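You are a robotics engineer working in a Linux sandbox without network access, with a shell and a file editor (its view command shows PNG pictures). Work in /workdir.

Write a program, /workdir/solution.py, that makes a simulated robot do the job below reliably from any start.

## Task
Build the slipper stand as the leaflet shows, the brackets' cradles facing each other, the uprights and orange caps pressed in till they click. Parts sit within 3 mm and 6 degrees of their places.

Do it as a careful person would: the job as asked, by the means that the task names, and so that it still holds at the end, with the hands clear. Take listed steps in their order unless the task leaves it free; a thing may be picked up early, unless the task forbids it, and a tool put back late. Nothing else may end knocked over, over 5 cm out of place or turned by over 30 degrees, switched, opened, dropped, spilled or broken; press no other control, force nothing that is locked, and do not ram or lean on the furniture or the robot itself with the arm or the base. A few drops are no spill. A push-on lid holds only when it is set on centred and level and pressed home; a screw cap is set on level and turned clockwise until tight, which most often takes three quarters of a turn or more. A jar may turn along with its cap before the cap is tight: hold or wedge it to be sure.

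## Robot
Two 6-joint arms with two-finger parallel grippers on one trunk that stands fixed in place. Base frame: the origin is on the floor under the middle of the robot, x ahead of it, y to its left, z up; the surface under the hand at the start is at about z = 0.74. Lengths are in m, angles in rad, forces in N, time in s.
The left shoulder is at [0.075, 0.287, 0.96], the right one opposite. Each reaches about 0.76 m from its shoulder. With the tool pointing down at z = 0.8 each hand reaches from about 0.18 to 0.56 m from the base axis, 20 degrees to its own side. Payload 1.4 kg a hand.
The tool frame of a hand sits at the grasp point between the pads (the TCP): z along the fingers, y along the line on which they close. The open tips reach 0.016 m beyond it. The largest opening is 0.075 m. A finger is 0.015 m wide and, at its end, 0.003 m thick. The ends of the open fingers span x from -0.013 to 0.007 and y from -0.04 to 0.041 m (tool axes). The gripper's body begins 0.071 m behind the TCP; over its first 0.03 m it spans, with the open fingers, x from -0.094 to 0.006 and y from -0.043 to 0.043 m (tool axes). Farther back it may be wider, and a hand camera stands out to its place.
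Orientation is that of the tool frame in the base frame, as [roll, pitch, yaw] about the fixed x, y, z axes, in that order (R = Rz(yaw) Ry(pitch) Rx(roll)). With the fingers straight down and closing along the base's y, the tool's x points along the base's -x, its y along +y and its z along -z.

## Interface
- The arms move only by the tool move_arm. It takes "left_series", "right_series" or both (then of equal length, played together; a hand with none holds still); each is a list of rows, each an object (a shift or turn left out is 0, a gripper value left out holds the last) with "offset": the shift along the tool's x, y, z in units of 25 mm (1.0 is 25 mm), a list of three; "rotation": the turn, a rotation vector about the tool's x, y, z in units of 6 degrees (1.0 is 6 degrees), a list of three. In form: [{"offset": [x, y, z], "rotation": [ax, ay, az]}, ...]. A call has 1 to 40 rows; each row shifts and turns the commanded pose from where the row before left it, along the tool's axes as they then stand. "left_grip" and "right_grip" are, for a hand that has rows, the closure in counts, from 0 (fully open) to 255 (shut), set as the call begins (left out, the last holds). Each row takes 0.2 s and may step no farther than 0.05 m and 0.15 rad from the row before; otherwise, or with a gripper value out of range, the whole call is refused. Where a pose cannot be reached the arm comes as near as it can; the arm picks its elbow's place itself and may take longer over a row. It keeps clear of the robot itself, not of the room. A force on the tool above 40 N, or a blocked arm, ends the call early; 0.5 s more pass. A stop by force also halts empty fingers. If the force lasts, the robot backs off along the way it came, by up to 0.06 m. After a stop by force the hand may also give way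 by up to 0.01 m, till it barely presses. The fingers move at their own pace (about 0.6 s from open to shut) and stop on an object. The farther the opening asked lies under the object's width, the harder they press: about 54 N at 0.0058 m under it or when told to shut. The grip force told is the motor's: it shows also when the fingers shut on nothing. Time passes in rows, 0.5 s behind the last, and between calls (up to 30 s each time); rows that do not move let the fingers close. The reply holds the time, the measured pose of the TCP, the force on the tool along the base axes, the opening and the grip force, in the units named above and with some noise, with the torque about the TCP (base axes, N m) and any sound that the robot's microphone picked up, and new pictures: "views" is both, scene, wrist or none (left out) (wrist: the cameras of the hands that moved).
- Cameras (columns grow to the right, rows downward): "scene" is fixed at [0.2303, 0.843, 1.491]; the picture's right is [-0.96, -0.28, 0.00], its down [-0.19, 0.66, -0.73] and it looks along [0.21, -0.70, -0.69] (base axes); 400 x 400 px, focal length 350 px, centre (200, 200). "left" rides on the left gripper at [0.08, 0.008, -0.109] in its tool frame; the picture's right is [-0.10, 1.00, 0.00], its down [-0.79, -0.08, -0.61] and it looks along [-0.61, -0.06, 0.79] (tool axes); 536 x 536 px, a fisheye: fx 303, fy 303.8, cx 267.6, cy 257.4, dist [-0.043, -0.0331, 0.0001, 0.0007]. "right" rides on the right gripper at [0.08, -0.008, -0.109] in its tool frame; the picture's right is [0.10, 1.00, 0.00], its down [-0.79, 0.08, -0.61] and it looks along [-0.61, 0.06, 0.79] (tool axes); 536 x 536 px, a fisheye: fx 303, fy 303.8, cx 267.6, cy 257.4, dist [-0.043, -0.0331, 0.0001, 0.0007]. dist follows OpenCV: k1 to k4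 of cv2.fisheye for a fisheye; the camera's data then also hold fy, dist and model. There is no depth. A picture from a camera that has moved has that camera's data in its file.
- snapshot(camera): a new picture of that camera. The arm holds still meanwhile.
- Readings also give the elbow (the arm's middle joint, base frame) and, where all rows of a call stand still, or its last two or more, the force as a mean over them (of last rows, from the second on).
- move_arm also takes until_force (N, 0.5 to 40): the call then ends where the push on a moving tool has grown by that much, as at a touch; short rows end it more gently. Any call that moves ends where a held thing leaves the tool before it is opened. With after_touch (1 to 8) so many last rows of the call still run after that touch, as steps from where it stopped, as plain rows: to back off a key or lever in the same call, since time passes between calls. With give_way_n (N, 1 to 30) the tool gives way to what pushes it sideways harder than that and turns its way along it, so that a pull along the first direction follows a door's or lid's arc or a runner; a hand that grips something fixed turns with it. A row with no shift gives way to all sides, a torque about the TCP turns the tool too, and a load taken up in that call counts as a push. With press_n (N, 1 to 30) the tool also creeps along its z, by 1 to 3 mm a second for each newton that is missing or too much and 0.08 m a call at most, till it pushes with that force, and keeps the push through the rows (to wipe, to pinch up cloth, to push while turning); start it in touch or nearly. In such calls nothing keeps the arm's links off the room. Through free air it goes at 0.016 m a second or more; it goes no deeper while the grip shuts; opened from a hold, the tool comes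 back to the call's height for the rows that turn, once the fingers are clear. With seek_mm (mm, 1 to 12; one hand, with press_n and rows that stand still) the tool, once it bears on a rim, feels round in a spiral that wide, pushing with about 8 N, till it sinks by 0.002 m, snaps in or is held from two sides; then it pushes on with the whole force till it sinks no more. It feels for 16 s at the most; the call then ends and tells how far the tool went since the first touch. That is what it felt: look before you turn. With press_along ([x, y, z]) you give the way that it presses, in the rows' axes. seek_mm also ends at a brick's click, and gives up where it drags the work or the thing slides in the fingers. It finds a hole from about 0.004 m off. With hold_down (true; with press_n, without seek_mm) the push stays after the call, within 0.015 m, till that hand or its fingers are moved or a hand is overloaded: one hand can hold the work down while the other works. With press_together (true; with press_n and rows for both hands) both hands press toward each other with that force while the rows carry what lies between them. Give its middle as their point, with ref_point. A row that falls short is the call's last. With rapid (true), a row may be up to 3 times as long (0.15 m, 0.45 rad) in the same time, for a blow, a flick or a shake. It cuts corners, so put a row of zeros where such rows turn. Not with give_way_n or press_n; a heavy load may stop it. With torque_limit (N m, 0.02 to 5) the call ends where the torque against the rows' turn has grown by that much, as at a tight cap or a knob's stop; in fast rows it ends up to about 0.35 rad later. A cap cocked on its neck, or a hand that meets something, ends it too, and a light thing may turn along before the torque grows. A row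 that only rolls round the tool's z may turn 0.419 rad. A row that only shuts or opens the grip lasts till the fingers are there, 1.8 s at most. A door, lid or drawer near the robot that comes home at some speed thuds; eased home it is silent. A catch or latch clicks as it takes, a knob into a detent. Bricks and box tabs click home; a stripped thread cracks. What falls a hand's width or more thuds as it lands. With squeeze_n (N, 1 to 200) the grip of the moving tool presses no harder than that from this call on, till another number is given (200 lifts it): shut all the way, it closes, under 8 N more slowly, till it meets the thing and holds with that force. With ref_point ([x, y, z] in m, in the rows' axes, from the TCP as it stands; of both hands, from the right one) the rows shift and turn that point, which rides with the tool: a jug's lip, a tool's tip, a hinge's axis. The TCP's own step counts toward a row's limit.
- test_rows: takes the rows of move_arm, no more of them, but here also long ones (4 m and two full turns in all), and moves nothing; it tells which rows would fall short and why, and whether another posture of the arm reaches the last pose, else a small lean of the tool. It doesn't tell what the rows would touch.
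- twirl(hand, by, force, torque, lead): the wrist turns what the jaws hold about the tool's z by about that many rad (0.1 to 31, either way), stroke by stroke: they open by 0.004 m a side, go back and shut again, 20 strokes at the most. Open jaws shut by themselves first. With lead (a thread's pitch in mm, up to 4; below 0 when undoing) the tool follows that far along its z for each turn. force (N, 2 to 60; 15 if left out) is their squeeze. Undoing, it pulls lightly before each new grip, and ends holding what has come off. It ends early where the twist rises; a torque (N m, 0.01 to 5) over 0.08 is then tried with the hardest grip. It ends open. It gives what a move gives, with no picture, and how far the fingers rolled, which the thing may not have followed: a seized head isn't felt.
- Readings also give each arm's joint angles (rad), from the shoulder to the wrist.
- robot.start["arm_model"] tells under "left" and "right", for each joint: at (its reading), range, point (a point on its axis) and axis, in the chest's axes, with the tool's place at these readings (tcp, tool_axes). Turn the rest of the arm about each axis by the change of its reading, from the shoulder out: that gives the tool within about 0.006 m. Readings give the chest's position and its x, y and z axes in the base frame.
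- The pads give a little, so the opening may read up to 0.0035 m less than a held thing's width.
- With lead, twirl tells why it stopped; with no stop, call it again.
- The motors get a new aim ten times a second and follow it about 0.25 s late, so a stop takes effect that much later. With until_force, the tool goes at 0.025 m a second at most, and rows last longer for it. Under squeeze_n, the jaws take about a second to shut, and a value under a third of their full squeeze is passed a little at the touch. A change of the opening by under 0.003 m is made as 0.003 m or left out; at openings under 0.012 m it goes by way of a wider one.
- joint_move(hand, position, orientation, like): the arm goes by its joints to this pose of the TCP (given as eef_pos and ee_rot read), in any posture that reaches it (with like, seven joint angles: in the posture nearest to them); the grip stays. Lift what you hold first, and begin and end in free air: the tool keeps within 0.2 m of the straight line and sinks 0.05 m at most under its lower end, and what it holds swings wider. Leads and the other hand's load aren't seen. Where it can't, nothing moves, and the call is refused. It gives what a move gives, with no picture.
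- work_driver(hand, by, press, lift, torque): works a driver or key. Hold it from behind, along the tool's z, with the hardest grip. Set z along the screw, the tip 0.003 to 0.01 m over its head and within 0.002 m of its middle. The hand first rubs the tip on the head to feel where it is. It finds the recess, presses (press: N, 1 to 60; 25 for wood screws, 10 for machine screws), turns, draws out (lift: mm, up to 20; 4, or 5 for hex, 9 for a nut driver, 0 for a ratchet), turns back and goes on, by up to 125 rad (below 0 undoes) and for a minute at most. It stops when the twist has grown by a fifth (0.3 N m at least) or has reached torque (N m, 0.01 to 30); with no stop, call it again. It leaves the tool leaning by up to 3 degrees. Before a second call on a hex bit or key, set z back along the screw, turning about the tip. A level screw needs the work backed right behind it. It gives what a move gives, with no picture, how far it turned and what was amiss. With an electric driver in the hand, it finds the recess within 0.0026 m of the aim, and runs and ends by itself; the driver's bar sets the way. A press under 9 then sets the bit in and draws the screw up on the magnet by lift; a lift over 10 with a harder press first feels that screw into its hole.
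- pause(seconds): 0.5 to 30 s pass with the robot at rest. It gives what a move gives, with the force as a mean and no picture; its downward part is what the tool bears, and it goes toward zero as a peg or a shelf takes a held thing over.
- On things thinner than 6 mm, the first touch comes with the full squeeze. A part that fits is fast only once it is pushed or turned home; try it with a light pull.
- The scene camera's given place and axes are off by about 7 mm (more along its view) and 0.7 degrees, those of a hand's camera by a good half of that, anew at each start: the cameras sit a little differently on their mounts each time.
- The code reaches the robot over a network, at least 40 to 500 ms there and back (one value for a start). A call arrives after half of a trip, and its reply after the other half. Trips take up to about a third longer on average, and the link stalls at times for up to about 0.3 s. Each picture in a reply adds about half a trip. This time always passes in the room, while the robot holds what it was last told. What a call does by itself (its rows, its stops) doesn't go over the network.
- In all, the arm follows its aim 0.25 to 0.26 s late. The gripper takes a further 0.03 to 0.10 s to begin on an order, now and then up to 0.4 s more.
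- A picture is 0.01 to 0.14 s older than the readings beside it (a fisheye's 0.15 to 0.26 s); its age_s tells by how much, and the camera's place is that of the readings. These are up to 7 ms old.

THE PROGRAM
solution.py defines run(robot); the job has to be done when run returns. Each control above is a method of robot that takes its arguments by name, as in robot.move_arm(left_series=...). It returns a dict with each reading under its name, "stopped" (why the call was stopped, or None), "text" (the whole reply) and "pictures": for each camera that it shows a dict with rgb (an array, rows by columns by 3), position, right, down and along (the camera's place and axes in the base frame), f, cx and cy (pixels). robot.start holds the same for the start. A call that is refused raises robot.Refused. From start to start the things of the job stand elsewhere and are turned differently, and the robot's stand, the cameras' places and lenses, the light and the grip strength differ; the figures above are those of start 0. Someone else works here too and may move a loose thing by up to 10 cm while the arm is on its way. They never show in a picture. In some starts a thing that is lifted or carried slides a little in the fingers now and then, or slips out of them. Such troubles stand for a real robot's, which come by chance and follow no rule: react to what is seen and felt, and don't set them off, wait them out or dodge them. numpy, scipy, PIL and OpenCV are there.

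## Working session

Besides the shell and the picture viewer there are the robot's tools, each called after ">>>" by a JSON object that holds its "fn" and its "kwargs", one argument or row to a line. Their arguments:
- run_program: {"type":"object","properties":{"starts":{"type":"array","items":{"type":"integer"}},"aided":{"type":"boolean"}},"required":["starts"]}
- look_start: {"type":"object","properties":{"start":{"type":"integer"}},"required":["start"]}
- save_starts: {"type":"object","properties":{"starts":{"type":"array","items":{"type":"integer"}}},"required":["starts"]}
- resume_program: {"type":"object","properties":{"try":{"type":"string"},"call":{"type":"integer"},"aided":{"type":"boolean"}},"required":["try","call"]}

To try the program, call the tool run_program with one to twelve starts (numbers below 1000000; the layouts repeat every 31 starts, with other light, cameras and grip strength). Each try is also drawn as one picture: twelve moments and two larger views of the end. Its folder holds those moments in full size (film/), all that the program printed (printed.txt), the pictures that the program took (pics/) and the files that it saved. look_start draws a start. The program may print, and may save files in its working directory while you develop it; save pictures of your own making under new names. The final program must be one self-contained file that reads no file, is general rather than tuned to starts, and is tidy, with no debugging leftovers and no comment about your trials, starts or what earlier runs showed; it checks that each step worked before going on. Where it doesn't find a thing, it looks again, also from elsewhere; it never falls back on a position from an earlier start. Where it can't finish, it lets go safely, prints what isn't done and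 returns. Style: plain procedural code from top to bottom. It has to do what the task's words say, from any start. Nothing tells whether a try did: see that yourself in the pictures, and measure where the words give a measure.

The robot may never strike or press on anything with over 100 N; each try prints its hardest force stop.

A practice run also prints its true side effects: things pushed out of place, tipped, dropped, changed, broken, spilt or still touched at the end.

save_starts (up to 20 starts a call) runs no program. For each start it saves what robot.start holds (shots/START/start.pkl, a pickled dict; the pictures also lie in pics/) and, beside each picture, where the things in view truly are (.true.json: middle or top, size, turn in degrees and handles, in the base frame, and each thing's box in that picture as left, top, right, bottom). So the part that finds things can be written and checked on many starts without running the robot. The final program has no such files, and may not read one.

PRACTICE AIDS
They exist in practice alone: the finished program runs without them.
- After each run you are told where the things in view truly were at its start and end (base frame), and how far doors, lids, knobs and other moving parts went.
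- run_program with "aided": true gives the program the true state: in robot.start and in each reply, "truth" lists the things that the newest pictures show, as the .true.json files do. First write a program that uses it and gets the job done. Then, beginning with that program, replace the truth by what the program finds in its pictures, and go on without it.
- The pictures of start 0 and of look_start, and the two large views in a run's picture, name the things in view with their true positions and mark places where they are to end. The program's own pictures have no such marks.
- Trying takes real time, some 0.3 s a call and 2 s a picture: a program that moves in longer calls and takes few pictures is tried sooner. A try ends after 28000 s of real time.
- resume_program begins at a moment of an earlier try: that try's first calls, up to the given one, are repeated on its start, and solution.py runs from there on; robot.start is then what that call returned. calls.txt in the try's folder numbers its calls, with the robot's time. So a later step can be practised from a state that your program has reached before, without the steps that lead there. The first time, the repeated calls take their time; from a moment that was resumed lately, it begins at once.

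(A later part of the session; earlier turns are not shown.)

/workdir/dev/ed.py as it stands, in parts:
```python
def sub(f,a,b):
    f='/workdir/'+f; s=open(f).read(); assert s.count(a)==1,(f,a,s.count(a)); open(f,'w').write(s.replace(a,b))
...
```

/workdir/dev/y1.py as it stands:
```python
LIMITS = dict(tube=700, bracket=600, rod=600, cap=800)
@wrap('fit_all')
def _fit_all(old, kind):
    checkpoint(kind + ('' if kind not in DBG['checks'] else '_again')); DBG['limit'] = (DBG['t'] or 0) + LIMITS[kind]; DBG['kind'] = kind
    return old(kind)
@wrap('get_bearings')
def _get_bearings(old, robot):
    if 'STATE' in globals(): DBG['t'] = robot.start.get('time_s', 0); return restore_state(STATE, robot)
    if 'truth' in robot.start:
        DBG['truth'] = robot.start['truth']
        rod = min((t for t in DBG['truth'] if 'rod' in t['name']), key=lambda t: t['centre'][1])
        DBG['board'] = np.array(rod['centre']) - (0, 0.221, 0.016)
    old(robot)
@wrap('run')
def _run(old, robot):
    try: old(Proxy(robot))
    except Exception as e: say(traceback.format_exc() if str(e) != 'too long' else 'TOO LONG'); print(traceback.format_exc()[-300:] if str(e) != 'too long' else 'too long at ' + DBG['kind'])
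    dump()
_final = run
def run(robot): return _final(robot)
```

```bash
cd /workdir; cp -r src src_v12; wc -l src/*.py; cat src/3_sight.py
```

```text
   61 src/1_base.py
  122 src/2_shapes.py
  226 src/3_sight.py
  260 src/4_arm.py
  222 src/5_look.py
  373 src/6_plan.py
  235 src/7_search.py
  374 src/8_handle.py
 1873 total
# ---------------------------------------------------------------- sight

def new_view(picture):
    axes = np.c_[picture['right'], picture['down'], picture['along']]
    return dict(rgb=picture['rgb'].astype(np.float32), dist=picture.get('dist'),
                focal=np.array([picture['f'], picture.get('fy', picture['f'])]),
                centre=np.array([picture['cx'], picture['cy']]), hand=[],
                level=np.percentile(tones(picture['rgb'][::8, ::8])[0], 80),
                camera=pose(picture['position'], Rotation.from_matrix(axes).as_rotvec()))


def bulge(view, angle):
    return 1 + np.polyval(np.r_[view['dist'][::-1], 0], np.minimum(angle, 1.25) ** 2)


def project(view, points):
    """Pixels of points in the camera's frame."""
    if view['dist'] is None:
        return view['centre'] + view['focal'] * points[..., :2] / np.maximum(points[..., 2:], 1e-3)
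    off = norm(points[..., :2], axis=-1, keepdims=True) + 1e-12
    angle = np.arctan2(off, points[..., 2:])
    return view['centre'] + view['focal'] * points[..., :2] * angle * bulge(view, angle) / off


def rays(view, pixels):
    flat = (pixels - view['centre']) / view['focal']
    angle = seen = norm(flat, axis=-1, keepdims=True)
    for _ in range(6):
        angle = seen / bulge(view, angle)
    return np.concatenate([np.sin(angle) * unit(flat), np.cos(angle)], -1)


def in_picture(view, pixels, margin=5):
    inside = ((pixels > margin) & (pixels < np.array(view['rgb'].shape[1::-1]) - 1 - margin)).all(-1)
    return inside & (norm(pixels - view['centre'], axis=-1) < 0.955 * view['focal'][0] - margin)


def sample(image, pixels):
    flat = pixels.reshape(-1, 2).astype(np.float32)
    padded = np.vstack([flat, np.zeros((4096 - len(flat) % 4096, 2), np.float32)]).reshape(-1, 4096, 2)
    values = cv2.remap(image, padded, None, cv2.INTER_LINEAR, borderMode=cv2.BORDER_REPLICATE)
    return values.reshape((-1,) + image.shape[2:])[:len(flat)].reshape(pixels.shape[:-1] + image.shape[2:])


def faces(s, T):
    """The stuff of a solid's faces."""
    if s['stuff'] == ORANGE:
        return np.where(s['planes'][:, 2] < -0.9, UNDER, ORANGE)
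    return np.where((s['stuff'] == PLASTIC) & (s['planes'][:, :3] @ T[2, :3] > 0.45), LIT, s['stuff'])


def cast(bodies, eye, ways):
    """How far rays from the eye get, and the stuff and the number of the body that they meet."""
    depth, stuff, which = np.full(len(ways), 9.0), np.zeros(len(ways), int), np.full(len(ways), -1)
    for k, (shape, T) in enumerate(bodies):
        origin, local = (eye - T[:3, 3]) @ T[:3, :3], ways @ T[:3, :3]
        for s in shape:
            to = s['middle'] - origin
            gap = to @ to - s['radius'] ** 2
            near = np.flatnonzero(local @ to > (np.sqrt(gap) if gap > 0 else -9))
            height = s['planes'][:, :3] @ origin + s['planes'][:, 3]
            front = height > 0
            if len(near) and front.any():
                closing = -local[near] @ s['planes'][:, :3].T
                enter = height[front] / np.maximum(closing[:, front], 1e-9)
                leave = (height[~front] / np.minimum(closing[:, ~front], -1e-9)).min(1, initial=9)
                face, enter = enter.argmax(1), enter.max(1)
                hit = (enter < leave) & (enter < depth[near])
                depth[near[hit]], stuff[near[hit]], which[near[hit]] = enter[hit], faces(s, T)[front][face[hit]], k
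    return depth, stuff, which


def outline(shape, T, eye, spacing):
    """Rows of place, outward direction, stuff and steepness, spaced by an angle along the outlines the eye sees."""
    origin, rows = (eye - T[:3, 3]) @ T[:3, :3], [np.zeros((0, 8))]
    for s in shape:
        seen = faces(s, T) * (s['planes'][:, :3] @ origin + s['planes'][:, 3] > 0)
        edges = s['edges'][seen[s['edges'][:, 2]] != seen[s['edges'][:, 3]]]
        if not s['outlined'] or not len(edges):
            continue
        a, b = s['corners'][edges[:, 0]] - origin, s['corners'][edges[:, 1]] - origin
        span = np.r_[0, np.cumsum(norm(unit(a) - unit(b), axis=1))]
        along = np.interp(np.arange(spacing / 2, span[-1], spacing), span, np.arange(len(span)))
        e, share = along.astype(int), along[:, None] % 1
        share = share * norm(a[e], axis=1)[:, None] / (
            share * norm(a[e], axis=1)[:, None] + (1 - share) * norm(b[e], axis=1)[:, None])
        out = unit(np.cross(a, b))
        out *= np.sign(out @ (origin - s['middle']))[:, None]
        rows.append(np.c_[carry(T, origin + a[e] + share * (b - a)[e]), out[e] @ T[:3, :3].T,
                          np.full(len(e), s['stuff']), np.abs(unit(b - a)[e] @ T[2, :3])])
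    return np.vstack(rows)


def expected_edges(view, bodies, use):
    """The visible outline points of the bodies numbered in use at which the stuff changes."""
    eye, to_camera = view['camera'][:3, 3], inv(view['camera'])
    rows = [outline(*bodies[k], eye, 4 / view['focal'][0]) for k in use]
    rows = np.c_[np.vstack(rows), np.repeat(use, [len(r) for r in rows])]
    rows = rows[in_picture(view, project(view, carry(to_camera, rows[:, :3])))]
    way = unit(rows[:, :3] - eye)
    probes = [unit(way + step / view['focal'][0] * rows[:, 3:6]) for step in (0.5, 3, -0.5, -2)]
    depth, stuff, which = (a.reshape(4, -1) for a in cast(bodies, eye, np.vstack(probes)))
    far, plain = norm(rows[:, :3] - eye, axis=1), np.select([stuff == LIT, stuff == UNDER], [PLASTIC, ORANGE], stuff)
    crease = (plain == PLASTIC).all(0) | (plain == ORANGE).all(0)
    shade = np.select([stuff == LIT, stuff == PLASTIC, stuff == UNDER], [PLASTIC, HOLE, UNDER], UNKNOWN)
    stuff = np.where(crease, shade, plain)
    dim = np.isin(stuff[0], BLACK + (HOLE,)) & np.isin(stuff[2], BLACK) | (stuff[0] == HAND) & (stuff[2] != ORANGE)
    keep = ((depth[0] > far - 0.003) & (depth[2] > far - 0.012) & (which[2] == rows[:, 8]) & (plain[2] == rows[:, 6])
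            & (stuff[0] == stuff[1]) & (stuff[2] == stuff[3]) & (stuff[0] != stuff[2]) & (crease | ~dim))
    keep, pixels = np.flatnonzero(keep), project(view, carry(to_camera, rows[:, :3]))
    keep = np.delete(keep, KDTree(pixels[keep]).query_pairs(2.2, output_type='ndarray')[:, 1])
    points, out, way, pixels = rows[keep, :3], rows[keep, 3:6], way[keep], pixels[keep]
    along, across = (project(view, carry(to_camera, points + 1e-5 * d)) - pixels for d in (np.cross(way, out), out))
    normal = unit(along[:, ::-1] * (1, -1))
    gain = (across * normal).sum(1)[:, None] / 1e-5
    return dict(points=points, pixels=pixels, normal=normal * np.sign(gain), slope=out * np.abs(gain),
                body=which[2, keep], inner=stuff[2, keep], outer=stuff[0, keep], steep=rows[keep, 7] > 0.7,
                black_crease=crease[keep] & (rows[keep, 6] == PLASTIC))


def tones(rgb):
    """Log brightness, warmth (wood) and redness (the caps)."""
    total = rgb.sum(-1) + 40
    return np.log(total), (rgb[..., 0] - rgb[..., 2]) / total, (rgb[..., 0] - rgb[..., 1]) / total


def find_edges(view, edges, reach):
    """For each expected point the outward offset in pixels of an edge of the right kind, its weight, how much
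    brighter its outside is, and how surely there had to be one: nothing dark shows against a dark ground, upright
    metal is dull, lying metal as white as the leaflet or as grey as the table, and black creases need light."""
    steps = np.arange(-reach - 3, reach + 3.01, 0.5)
    lines = edges['pixels'][:, None] + steps[:, None] * edges['normal'][:, None]
    beside = edges['normal'][:, None, ::-1] * (1, -1)
    colour = sum(sample(view['rgb'], lines + k * beside) for k in (-1, 0, 1)) / 3
    sides = edges['inner'][:, None], edges['outer'][:, None]
    orange, hole, dark, wood, metal = ([np.isin(s, kinds) for s in sides]
                                       for kinds in (ORANGE, HOLE, BLACK, (WOOD, PEG), METAL))
    total = colour.sum(2, keepdims=True) + 40
    tint = colour / total * total.mean(1, keepdims=True) * 2 + 0.13 * total
    signal = np.where((metal[0] & wood[1])[..., None], tint, colour)
    rise = norm(signal[:, 4:] + signal[:, 3:-1] - signal[:, 1:-3] - signal[:, :-4], axis=2)[:, 3:-3] / 3
    inside, outside, steps = tones(colour[:, :-10]), tones(colour[:, 10:]), steps[5:-5]
    light, warm, red = (b - a for a, b in zip(inside, outside))
    on_wood = np.maximum(warm / 0.06, np.minimum(light / 0.5, outside[1] / 0.08) * metal[0])
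    dull = metal[0] & dark[1] & edges['steep'][:, None]
    grey = metal[0] & (sides[1] == TABLE) & ~edges['steep'][:, None]
    kind = np.select(orange + hole + [dull, grey] + dark + [wood[0] & wood[1]] + wood,
                     [-red / 0.08, red / 0.08, light / 0.4, -light / 0.4, np.maximum(-light / 0.6, light / 1.2),
                      np.abs(light) / 0.15, light / 0.6, -light / 0.6, 1.5 * np.abs(light), -warm / 0.06, on_wood],
                     np.abs(light) / 0.4)
    weight = np.clip(kind, 0, 1) * np.minimum(1, rise / (0.01 * np.exp(np.maximum(inside[0], outside[0])) + 2))
    peak = np.zeros(rise.shape, bool)
    peak[:, 1:-1] = (rise[:, 1:-1] >= rise[:, :-2]) & (rise[:, 1:-1] > rise[:, 2:])
    strongest = (rise * (weight > 0.3)).max(1, keepdims=True) + 1e-6
    score = weight * peak * np.sqrt(np.minimum(rise / strongest, 1)) * np.exp(-0.5 * (steps / reach) ** 2)
    row, k = np.arange(len(score)), np.clip(score.argmax(1), 1, len(steps) - 2)
    curve = np.minimum(rise[row, k - 1] - 2 * rise[row, k] + rise[row, k + 1], -1e-6)
    offset = steps[k] + 0.25 * np.clip((rise[row, k - 1] - rise[row, k + 1]) / curve, -1, 1)
    dusky = np.isin(edges['outer'], (TABLE, UNKNOWN)) & (outside[0][:, len(steps) // 2 + 2] < view['level'] - 0.9)
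    faint = dark[0][:, 0] & dusky | dull[:, 0] | metal[0][:, 0] & (edges['outer'] == UNKNOWN)
    due = np.where(edges['black_crease'] | grey[:, 0], 0.5, ~faint)
    return offset, weight[row, k] * (score[row, k] > 0.25), np.tanh(light[row, k]), due


def shifted(pivot, six):
    return pivot @ twist(six) @ inv(pivot)


def fit(views, bodies, use, groups, reaches):
    """Moves groups of bodies till the outlines of the bodies in use lie on the pictures' edges.

    A group is its members' numbers, a pivot and the covariance of a twist about that; later groups ride on
    earlier ones. Bright areas may look larger than they are, and bare metal thicker or thinner. Returns the
    twists, the first one's new covariance, and for each body how many outline points were expected and found."""
    size = 6 * len(groups)
    shift = np.zeros(size + len(groups) + 1)
    prior = block_diag(*[inv(doubt) for _, _, doubt in groups], np.eye(len(groups)) / 0.0003 ** 2, 4)
    for reach in reaches:
        moved, twists, rows = list(bodies), shift[:size].reshape(-1, 6), []
        for (members, pivot, _), six in list(zip(groups, twists))[::-1]:
            moved = [(s, shifted(pivot, six) @ T if k in members else T) for k, (s, T) in enumerate(moved)]
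        for view in views:
            edges = expected_edges(view, moved + view['hand'], use)
            rows.append((edges['points'], edges['slope'], edges['body'], edges['inner'],
                         *find_edges(view, edges, reach)))
        points, slopes, body, stuff, offset, weight, glare, due = (np.concatenate(column) for column in zip(*rows))
        columns, swells = [], []
        for (members, pivot, _), six in zip(groups, twists):
            slope = slopes @ pivot[:3, :3] * np.isin(body, members)[:, None]
            columns += [slope, np.cross(carry(inv(pivot), points) - six[:3], slope)]
            swells.append(norm(slope, axis=1) * (stuff == METAL))
        J = np.column_stack(columns + swells + [glare])
        wanted = offset + J[:, :size] @ shift[:size]
        for width in reach / np.array([1, 2, 3, 4, 4]):
            w = 0.25 * weight / (1 + ((wanted - J @ shift) / max(width, 0.7)) ** 2) ** 2
            information = J.T @ (w[:, None] * J) + prior
            shift = np.linalg.solve(information, J.T @ (w * wanted))
    found = (np.abs(wanted - J @ shift) < 1) & (weight > 0)
    return (shift[:size].reshape(-1, 6), inv(information)[:6, :6],
            np.bincount(body, np.maximum(due, found), len(bodies)), np.bincount(body, found, len(bodies)))


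def spread(*sigmas):
    """A covariance from three or one sigmas for the place in mm, and three or one for the turn in degrees."""
    return np.diag(np.r_[np.broadcast_to(sigmas[0], 3) / 1000, np.broadcast_to(sigmas[1], 3) * DEG] ** 2)


def likeness(view, hidden):
    """Pictures of how dark and how wooden each pixel looks, weighted by, and with, a third that is 0 where hidden."""
    light, warm, _ = tones(view['rgb'])
    level = np.exp(light - np.percentile(light[~hidden], 80))
    dark, wood = np.clip((0.55 - level) / 0.25, 0, 1), np.clip(warm / 0.1, 0, 1) * np.clip((level - 0.3) / 0.25, 0, 1)
    return (np.dstack([dark, wood, np.ones_like(dark)]) * ~hidden[..., None]).astype(np.float32)


def agreement(image, pixels, stuff):
    """For each set of pixels, the correlation of a likeness picture with the stuff expected there."""
    values = sample(image, pixels)
    weight = values[..., 2:] * ((pixels > 0) & (pixels < image.shape[0] - 1)).all(-1, keepdims=True)
    total = weight.sum(1, keepdims=True) + 1e-6
    seen = values[..., :2] / np.maximum(values[..., 2:], 1e-3)
    wanted = np.c_[np.isin(stuff, BLACK), np.isin(stuff, (WOOD, PEG, ORANGE, UNDER))]
    a, b = (v - (v * weight).sum(1, keepdims=True) / total for v in (seen, wanted))
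    return ((a * b * weight).sum(1) / np.sqrt((a * a * weight).sum(1) * (b * b * weight).sum(1) + 25)).mean(1)
```

```bash
cd /workdir; cat src/7_search.py; cat dev/capid4.py; ls /tmp/capset.pkl
```

```text
# ---------------------------------------------------------------- searching

LEAST_SCORE = {'cap': 6, 'bracket': 25, 'rod': 20, 'tube': 12}


def stuff_in(view, kind):
    """A picture of the stuff that a view should show. Bare metal is too like the table's edges and shadows, so for
    that the table is left unknown but for its open right end."""
    camera, pixels = view['camera'], grid(np.arange(1.5, 536, 4), np.arange(1.5, 536, 4))[:, ::-1]
    ways = rays(view, pixels) @ camera[:3, :3].T
    depth, stuff, _ = cast(known_bodies() + view['hand'], camera[:3, 3], ways)
    x, y, z = (camera[:3, 3] + depth[:, None] * ways).T
    unclear = (kind in ('tube', 'rod')) & (z < -0.001) & ((y > -0.448) | (x < -0.19))
    stuff = stuff * in_picture(view, pixels) * ~unclear
    return stuff.reshape(134, 134).astype(np.uint8).repeat(4, 0).repeat(4, 1)


def evidence(view, kind):
    """A picture of how much each pixel looks like a part of this kind that is not accounted for, weighted by,
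    and with, a second that is 0 where the view can't tell."""
    stuff = stuff_in(view, kind)
    light, warm, red = tones(view['rgb'])
    around, smooth = tones(cv2.medianBlur(view['rgb'].astype(np.uint8), 51) * 1.0), cv2.blur(light, (3, 3))
    if kind == 'cap':
        alike, value = (ORANGE, UNDER), (red - around[2]) / 0.1 - 0.3
    elif kind == 'bracket':
        closed = cv2.morphologyEx(smooth, cv2.MORPH_CLOSE, np.ones((101, 101)))
        alike, value = BLACK + (HOLE, METAL), (closed - light - 0.3) / 0.3
    else:
        pale = np.median(np.r_[warm[stuff == WOOD], 0.1]) - warm
        streaks = cv2.morphologyEx(smooth, cv2.MORPH_GRADIENT, np.ones((7, 7)))
        alike = METAL, DARK, HOLE, PLASTIC, LIT, ORANGE, UNDER
        value = np.select([np.isin(stuff, (WOOD, PEG)), stuff == CLOTH], [pale / 0.05 - 0.6, (light - around[0]) / 0.6],
                          streaks / 0.15 - 0.3)
    hidden = cv2.dilate(np.isin(stuff, alike + (UNKNOWN, HAND)).astype(np.uint8), np.ones((9, 9), np.uint8)) > 0
    return (np.dstack([np.clip(value, 0, 1), np.ones_like(value)]) * ~hidden[..., None]).astype(np.float32)


def lines(tries):
    """Poses whose x axes are lines, from rows of place, heading and slope."""
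    return pose(tries[..., :3], tries[..., 3:4] * Z) @ spin(Y, tries[..., 4])


def support(kind, views, images, tries):
    """How well the views bear out a part along each of the lines: it is seen all along, and not past its ends.
    It should lie low and level, but not in the ground."""
    half, total = HALF_LENGTHS[kind], 0
    points = carry(lines(tries), np.outer(np.r_[np.linspace(-half, half, 13) * 0.85, -half - 0.012, half + 0.012], X))
    for view, image in zip(views, images):
        total = total + sample(image, project(view, carry(inv(view['camera']), points)))
    seen = (total[..., 0] + 0.05) / (total[..., 1] + 0.3)
    ground = TABLE_TOP * (np.abs(points[:, :-2, :2]) > (0.17, 0.44)).any(-1)
    sunk = np.maximum(ground + 0.005 - points[:, :-2, 2], 0).max(1)
    return (seen[:, :-2].mean(1) - 0.12 * seen[:, -2:].sum(1) - 0.5 * tries[:, 4] ** 2 - 10 * (tries[:, 2] - 0.015) ** 2
            - 20 * sunk)


def candidates(kind, views):
    """The lines along which a part of this kind most likely lies."""
    images, seeds = [evidence(view, kind) for view in views], []
    for view, image in zip(views, images):
        likely = np.argwhere(cv2.blur(image[..., 0], (5, 5)) > 0.5)[:, ::-1]
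        if len(likely):
            eye, ways = view['camera'][:3, 3], rays(view, RANDOM.choice(likely, 2000)) @ view['camera'][:3, :3].T
            seeds += [eye + ways * (RANDOM.uniform(-0.005, 0.045, (2000, 1)) - eye[2]) / np.minimum(ways[:, 2:], -0.1)]
    if not seeds:
        return []
    tries = np.vstack(seeds)
    tries = np.c_[tries, RANDOM.uniform(0, np.pi, len(tries)), np.zeros(len(tries))]
    tries[:, :3] += lines(tries)[:, :3, 0] * RANDOM.uniform(-0.7, 0.7, (len(tries), 1)) * HALF_LENGTHS[kind]
    images = [cv2.GaussianBlur(image, (0, 0), 5) for image in images]
    scores, found = support(kind, views, images, tries), []
    while len(found) < 4 and scores.max() > 0.25:
        best = tries[scores.argmax()]
        scatter = np.diag([0.008, 0.008, 0.008, 0.06, 0.08 * (kind != 'cap')]) ** 2
        for _ in range(10):
            near = RANDOM.multivariate_normal(best, scatter, 150)
            elite = near[np.argsort(support(kind, views, images, near))[-25:]]
            best, scatter = elite.mean(0), 0.4 * scatter + np.cov(elite.T)
        found.append(lines(best))
        for T in (found[-1], lines(tries[scores.argmax()])):
            scores[(np.abs(carry(inv(T), tries[:, :3])) < (HALF_LENGTHS[kind] + 0.01, 0.02, 1)).all(1)] = 0
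    return found


def ways_to_lie(kind, line):
    """The poses that a part may have along a line, each with the covariance of its error."""
    if kind != 'cap':
        middle = pose((0, 0, -0.019 * (kind == 'bracket')))
        rests = RESTS[kind][:1 if kind == 'tube' else 4]
        return [(line @ spin(Z, yaw) @ pose(turn=untwist(rest)[3:]) @ middle, spread((8, 5, 4), (5, 2, 2)))
                for rest in rests for yaw in (0, np.pi)[:1 if kind == 'rod' or line[2, 0] > 0.7 else 2]]
    depth, stuff, _ = cast(known_bodies(), line[:3, 3] + 0.01 * Z, -Z[None])
    ground = pose(line[:3, 3] + (0.01 - depth[0]) * Z)
    rests, tilt = ([pose(0.0075 * Z)] + RESTS[kind][1:], 10) if stuff[0] == HOLE else (RESTS[kind], 0.5)
    return [(ground @ spin(Z, yaw) @ rest, spread((3, 3, 1.5), [tilt if rest[2, 2] < 0.9 else 0.5] * 2 + [15]))
            for rest in rests for yaw in np.arange(8 if rest[0, 2] > 0.1 else 1) * np.pi / 4]


def let_down(kind, T):
    """The pose of a tube or a rod that is moved down or up till it rests on what is below it."""
    line, along, slopes = line_of(kind, T), np.linspace(-1, 1, 61) * HALF_LENGTHS[kind], np.linspace(-0.5, 0.5, 501)
    eye = line[:3, 3] + 5 * Z
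    ways = unit(carry(line, np.outer(along, X)) - eye)
    bodies = [body for body in known_bodies() if body[0] is not SHAPES['cap']]
    floor = np.maximum(eye[2] + cast(bodies, eye, ways)[0] * ways[:, 2], TABLE_TOP)
    heights = (floor + np.outer(slopes, along)).max(1) + 0.0062
    rest = lines(np.r_[line[:2, 3], heights.min(), np.arctan2(line[1, 0], line[0, 0]), slopes[heights.argmin()]])
    return rest @ inv(line) @ T


def resting_fit(part, T, views):
    """The score and the pose of a tube or a rod that rests near this pose and fits the views best."""
    kind, best, doubt = part['kind'], (-np.inf, T), spread((6, 4, 0.5), (5, 0.3, 2))
    jolts = RANDOM.multivariate_normal(np.zeros(6), doubt, 16)
    slides = np.outer(grid(0.5 ** np.arange(1, 5), (-1, 1)).prod(1), np.eye(6)[0]) * HALF_LENGTHS[kind]
    for six in [np.zeros(6), *jolts[:5], *slides, *jolts[5:], *slides, np.zeros(6)]:
        T = let_down(kind, shifted(line_of(kind, best[1]), six) @ best[1])
        best = max(best, tried(part, T, line_of(kind, T), doubt, views, (7, 5, 3))[:2], key=first)
    return best


def identify(part, line, views):
    """The score and the pose of a part near a line that fits the views best. It is less likely that a part
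    is upside down, that a tube or a rod lies on something unknown, or that a cap is off the height of its rest."""
    def scored(T, start, doubt, reaches):
        score, T, _ = tried(part, T, pivot, doubt, views, reaches)
        if kind == 'cap':
            return score * (0.75 if T[2, 2] < -0.7 else 1) - ((T - start)[2, 3] / 0.0015) ** 2, T
        return score * (0.6 if lying or T[2, 2] < -0.7 else 1), T

    views = [v for v in views if in_picture(v, project(v, carry(inv(v['camera']), line[None, :3, 3]))[0], -40)]
    kind = part['kind']
    lying = kind in ('tube', 'rod') and abs(line[2, 0]) < 0.5
    pivot, results, resting = pose(line[:3, 3]) if kind == 'cap' else line, [(0, line, None, None)], []
    for start, doubt in ways_to_lie(kind, line) if views else ():
        best = scored(start, start, doubt, (16, 11, 7, 4))
        for six in RANDOM.multivariate_normal(np.zeros(6), 0.5 * doubt, 1 if kind == 'cap' else 5):
            best = max(best, scored(shifted(pivot, six) @ best[1], start, doubt, (5, 3)), key=first)
        results.append((*best, start, doubt))
        resting += [resting_fit(part, start, views)] if lying else []
    if resting and kind == 'tube':
        resting.append(resting_fit(part, max(resting, key=first)[1] @ spin(X, np.pi), views))
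    results = [scored(T, start, doubt, (4, 3, 2.5)) if score > 0 else (0, T)
               for score, T, start, doubt in sorted(results, key=first)[-4:]]
    return max(results + resting, key=first)


def line_of(kind, T):
    """The line along which a part in this pose lies."""
    middle, long = carry(T, [0.019 * Z * (kind == 'bracket')])[0], unit((T @ inv(RESTS[kind][0]))[:3, 0])
    return lines(np.r_[middle, np.arctan2(long[1], long[0]), -np.arcsin(long[2])])


def view_of(point, distance, variety=0, side=0 * X):
    """A picture of a point, as a list of one or none, by the hand that is better placed for it."""
    for farther, more in ((0, 0), (0, 2), (0.09, 2)):
        ways = [(*viewpoint(arm, point, distance + farther, variety + more, side), arm)
                for arm in ARMS.values() if arm['held'] is None]
        cost, T, arm = min(ways, key=lambda way: way[0] + 0.5 * way[2]['parked'])
        if np.isfinite(cost) and travel(arm, T, 0.03):
            view = look(arm)
            if view['sure']:
                return [view]
    return []


def lose(part):
    part.update(last=place_of(part)[:3, 3] * (1, 1, 0), ghost=part['pose'] if part['arm'] is None else None, pose=None,
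                arm=None, done=False, rides=False, firm=False, searches=0, losses=part['losses'] + 1)


def empty_places(kind):
    """The places in the stand, and the tubes' holders, in which no known part is."""
    places = [seat_pose(seat) for seat in final_seats(kind)]
    places += [pose((x, y, 0.075)) for x, y in HOLDERS if kind == 'tube']
    taken = np.array([p['pose'][:3, 3] for p in PARTS if p['pose'] is not None])
    return [T for T in places if norm(taken - T[:3, 3], axis=1).min() > 0.02]


def pick_out(views):
    """Finds what it can of the lost parts in the views."""
    for kind in LEAST_SCORE:
        lost = [p for p in PARTS if p['kind'] == kind and p['pose'] is None]
        for part in lost:
            results = []
            for line in candidates(kind, views) + [line_of(kind, T) for T in empty_places(kind)]:
                results.append(identify(part, line, views))
                if results[-1][0] > 3 * LEAST_SCORE[kind]:
                    break
            score, T = max(results, key=first, default=(0, None))
            if score < LEAST_SCORE[kind] * (np.clip(part['losses'] / 2, 1, 2) if part['searches'] < 2 else 1):
                break
            part.update(pose=T, ghost=None, fresh=False)


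def search(part):
    """Looks for a lost part: round where it last was, then all over the board and the table."""
    last, views = np.clip(part['last'], (-0.1, -0.4, 0), (0.1, 0.38, 0)), []
    part['searches'] += 1
    points = grid((-0.08, 0.09), np.linspace(-0.42, 0.38, 6), [0])
    for point in [last + 0.05 * Y, last - 0.05 * Y, *points[np.argsort(norm(points - last, axis=1))]]:
        views += view_of(point, 0.28, 1)
        if len(views) > 1:
            pick_out(sorted(views, key=lambda view: norm(view['camera'][:2, 3] - point[:2]))[:3])
        if part['pose'] is not None:
            return True
    part['ghost'] = None
    return False


def inspect(part):
    """Makes sure how a part lies, from near by and from two sides. A poor fit counts if it bears out the last."""
    kind = part['kind']
    line = line_of(kind, part['pose'])
    middle, across = line[:3, 3], line[:3, 1] * RANDOM.choice((-1, 1))
    reach = 0.5 * HALF_LENGTHS[kind] * line[:3, 0] + RANDOM.uniform(-0.015, 0.015, 3) * (1, 1, 0)
    if abs(line[2, 0]) > 0.7:
        middle, reach, across = middle - 0.07 * X, 0.06 * Y, 0 * X
    views = [view for side in (-1, 1)
             for view in view_of(middle + side * reach, 0.17 if kind == 'cap' else 0.22, 1.5, side * across)]
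    if not views:
        return
    last, doubt, part['pose'] = part['pose'], leeway(part), None
    guesses = [last] + [T for T in empty_places(kind) if kind == 'tube' and norm((T - last)[:3, 3]) < 0.04]
    score, T = max((tried(part, guess, *doubt, views, (7, 5, 3, 2.5))[:2] for guess in guesses), key=first)
    trust = 0.5 if kind == 'cap' else 1.5 if part['rides'] else 1
    score, found = max((trust * score, T), identify(part, line, views), key=first)
    certain = score > 2 * LEAST_SCORE[kind] or found[:3, 2] @ last[:3, 2] > 0.95
    part.update(pose=found if score > LEAST_SCORE[kind] else T, fresh=certain, firm=False)
    if score <= LEAST_SCORE[kind]:
        lose(part)
        pick_out(views)
from capv import *
import multiprocessing as mp
UP={60:(0,-1,0),117:(0,0,1),119:(-.1,0,-1),120:(-.1,0,-1),121:(-.1,0,-1),122:(-.1,0,-1)}
def one(a):
    i,seed=a; o=S[i]; restore(o['state']); p=PARTS[o['num']-1]; T0=p['pose']; p['pose']=None; t=time.process_time()
    if o['score']: T0=T_of(o['best'])
    up=np.array(UP.get(i,T0[:3,2])); T0=T0.copy(); T0[:2,3]+=np.random.default_rng(i+200*seed).normal(0,0.002,2)
    s,T=identify(p,line_of('cap',T0),o['views'])
    return i,s,up@T[:3,2]>0.95,time.process_time()-t,T[2,2]
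with mp.Pool(2) as P: r=np.array(P.map(one,[(i,k) for i,o in enumerate(S) if o['score']>0 for k in range(2)]))
print('n',len(r),'cpu %.2f'%r[:,3].mean(),'score pct',np.percentile(r[:,1],(5,25,50,75)))
print('wrong',[(int(x[0]),round(x[1])) for x in r if x[1]>6 and not x[2]]); print('low',[(int(x[0]),round(x[1])) for x in r if x[1]<=12])
print('sleeve',[(int(x[0]),round(x[1]),round(float(x[4]),1)) for x in r if x[0] in (119,120,121,122,108,109,130,48,80,132,117)])
/tmp/capset.pkl
```

```bash
cd /workdir/dev; cat ed.py mk.sh; python - <<'E'
from ed import *
sub('src/3_sight.py','[-red / 0.08, red / 0.08, light / 0.4,','[(-red - 0.07) / 0.05, red / 0.08, light / 0.4,')
E
grep -n "red - 0.07" -A3 ../src/3_sight.py; ./mk.sh dev/dbg.py dev/log.py dev/y1.py; OMP_NUM_THREADS=1 timeout 550 python capid4.py
```

```text
def sub(f,a,b):
    f='/workdir/'+f; s=open(f).read(); assert s.count(a)==1,(f,a,s.count(a)); open(f,'w').write(s.replace(a,b))
def between(f,a,b,new):
    f='/workdir/'+f; s=open(f).read(); i=s.index(a); j=s.index(b,i) if b else len(s); open(f,'w').write(s[:i]+new+s[j:])
#!/bin/bash
# usage: mk.sh [extra dev files] -> solution.py and build/sol.py; with no extras solution.py is the final program
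cd /workdir
cat src/*.py dev/ident.py | sed "s/^    if best\[0\] < (0.68 if new/    view['share'] = best[0]\n&/" > build/sol.py
if [ $# = 0 ]; then cat src/*.py > solution.py; else cat build/sol.py "$@" > solution.py; fi
python -m py_compile solution.py && wc -l solution.py
148:                     [(-red - 0.07) / 0.05, red / 0.08, light / 0.4, -light / 0.4, np.maximum(-light / 0.6, light / 1.2),
149-                      np.abs(light) / 0.15, light / 0.6, -light / 0.6, 1.5 * np.abs(light), -warm / 0.06, on_wood],
150-                     np.abs(light) / 0.4)
151-    weight = np.clip(kind, 0, 1) * np.minimum(1, rise / (0.01 * np.exp(np.maximum(inside[0], outside[0])) + 2))
2057 solution.py
n 254 cpu 0.77 score pct [15.1 21.5 25.6 27.3]
wrong []
low [(15, 12), (29, 9), (29, 9), (78, 0), (78, 0)]
sleeve [(48, 19, 1.0), (48, 19, 1.0), (80, 25, 1.0), (80, 25, 1.0), (108, 19, 1.0), (108, 18, 1.0), (109, 19, 1.0), (109, 18, 1.0), (117, 25, 1.0), (117, 25, 1.0), (119, 28, -1.0), (119, 29, -1.0), (120, 26, -1.0), (120, 26, -1.0), (121, 26, -1.0), (121, 26, -1.0), (122, 26, -1.0), (122, 26, -1.0), (130, 20, 1.0), (130, 19, 1.0), (132, 23, 1.0), (132, 23, 1.0)]
```

```bash
cd /workdir/dev; python - <<'E'
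from ed import *
sub('src/3_sight.py','''    kind = np.select(orange + hole + [dull, grey] + dark + [wood[0] & wood[1]] + wood,
                     [(-red - 0.07) / 0.05, red / 0.08, light / 0.4, -light / 0.4, np.maximum(-light / 0.6, light / 1.2),
                      np.abs(light) / 0.15, light / 0.6, -light / 0.6, 1.5 * np.abs(light), -warm / 0.06, on_wood],
                     np.abs(light) / 0.4)
''','''    kind = np.select(orange + hole + [dull, grey] + dark + [wood[0] & wood[1]] + wood,
                     [(-red - 0.07) / 0.05, red / 0.08, light / 0.4, -light / 0.4,
                      np.maximum(-light / 0.6, light / 1.2), np.abs(light) / 0.15, light / 0.6, -light / 0.6,
                      1.5 * np.abs(light), -warm / 0.06, on_wood], np.abs(light) / 0.4)
''')
E
awk 'length>120' ../src/*.py; ./mk.sh dev/dbg.py dev/log.py dev/y1.py; (OMP_NUM_THREADS=1 timeout 280 python smoke.py 4 | tail -3) & (OMP_NUM_THREADS=1 timeout 280 python smoke.py 11 | tail -3); wait
```

```text
2057 solution.py
The stand is built.
11 robot 880s cpu 13 done 14 plans 20
The stand is built.
4 robot 986s cpu 33 done 14 plans 23
```

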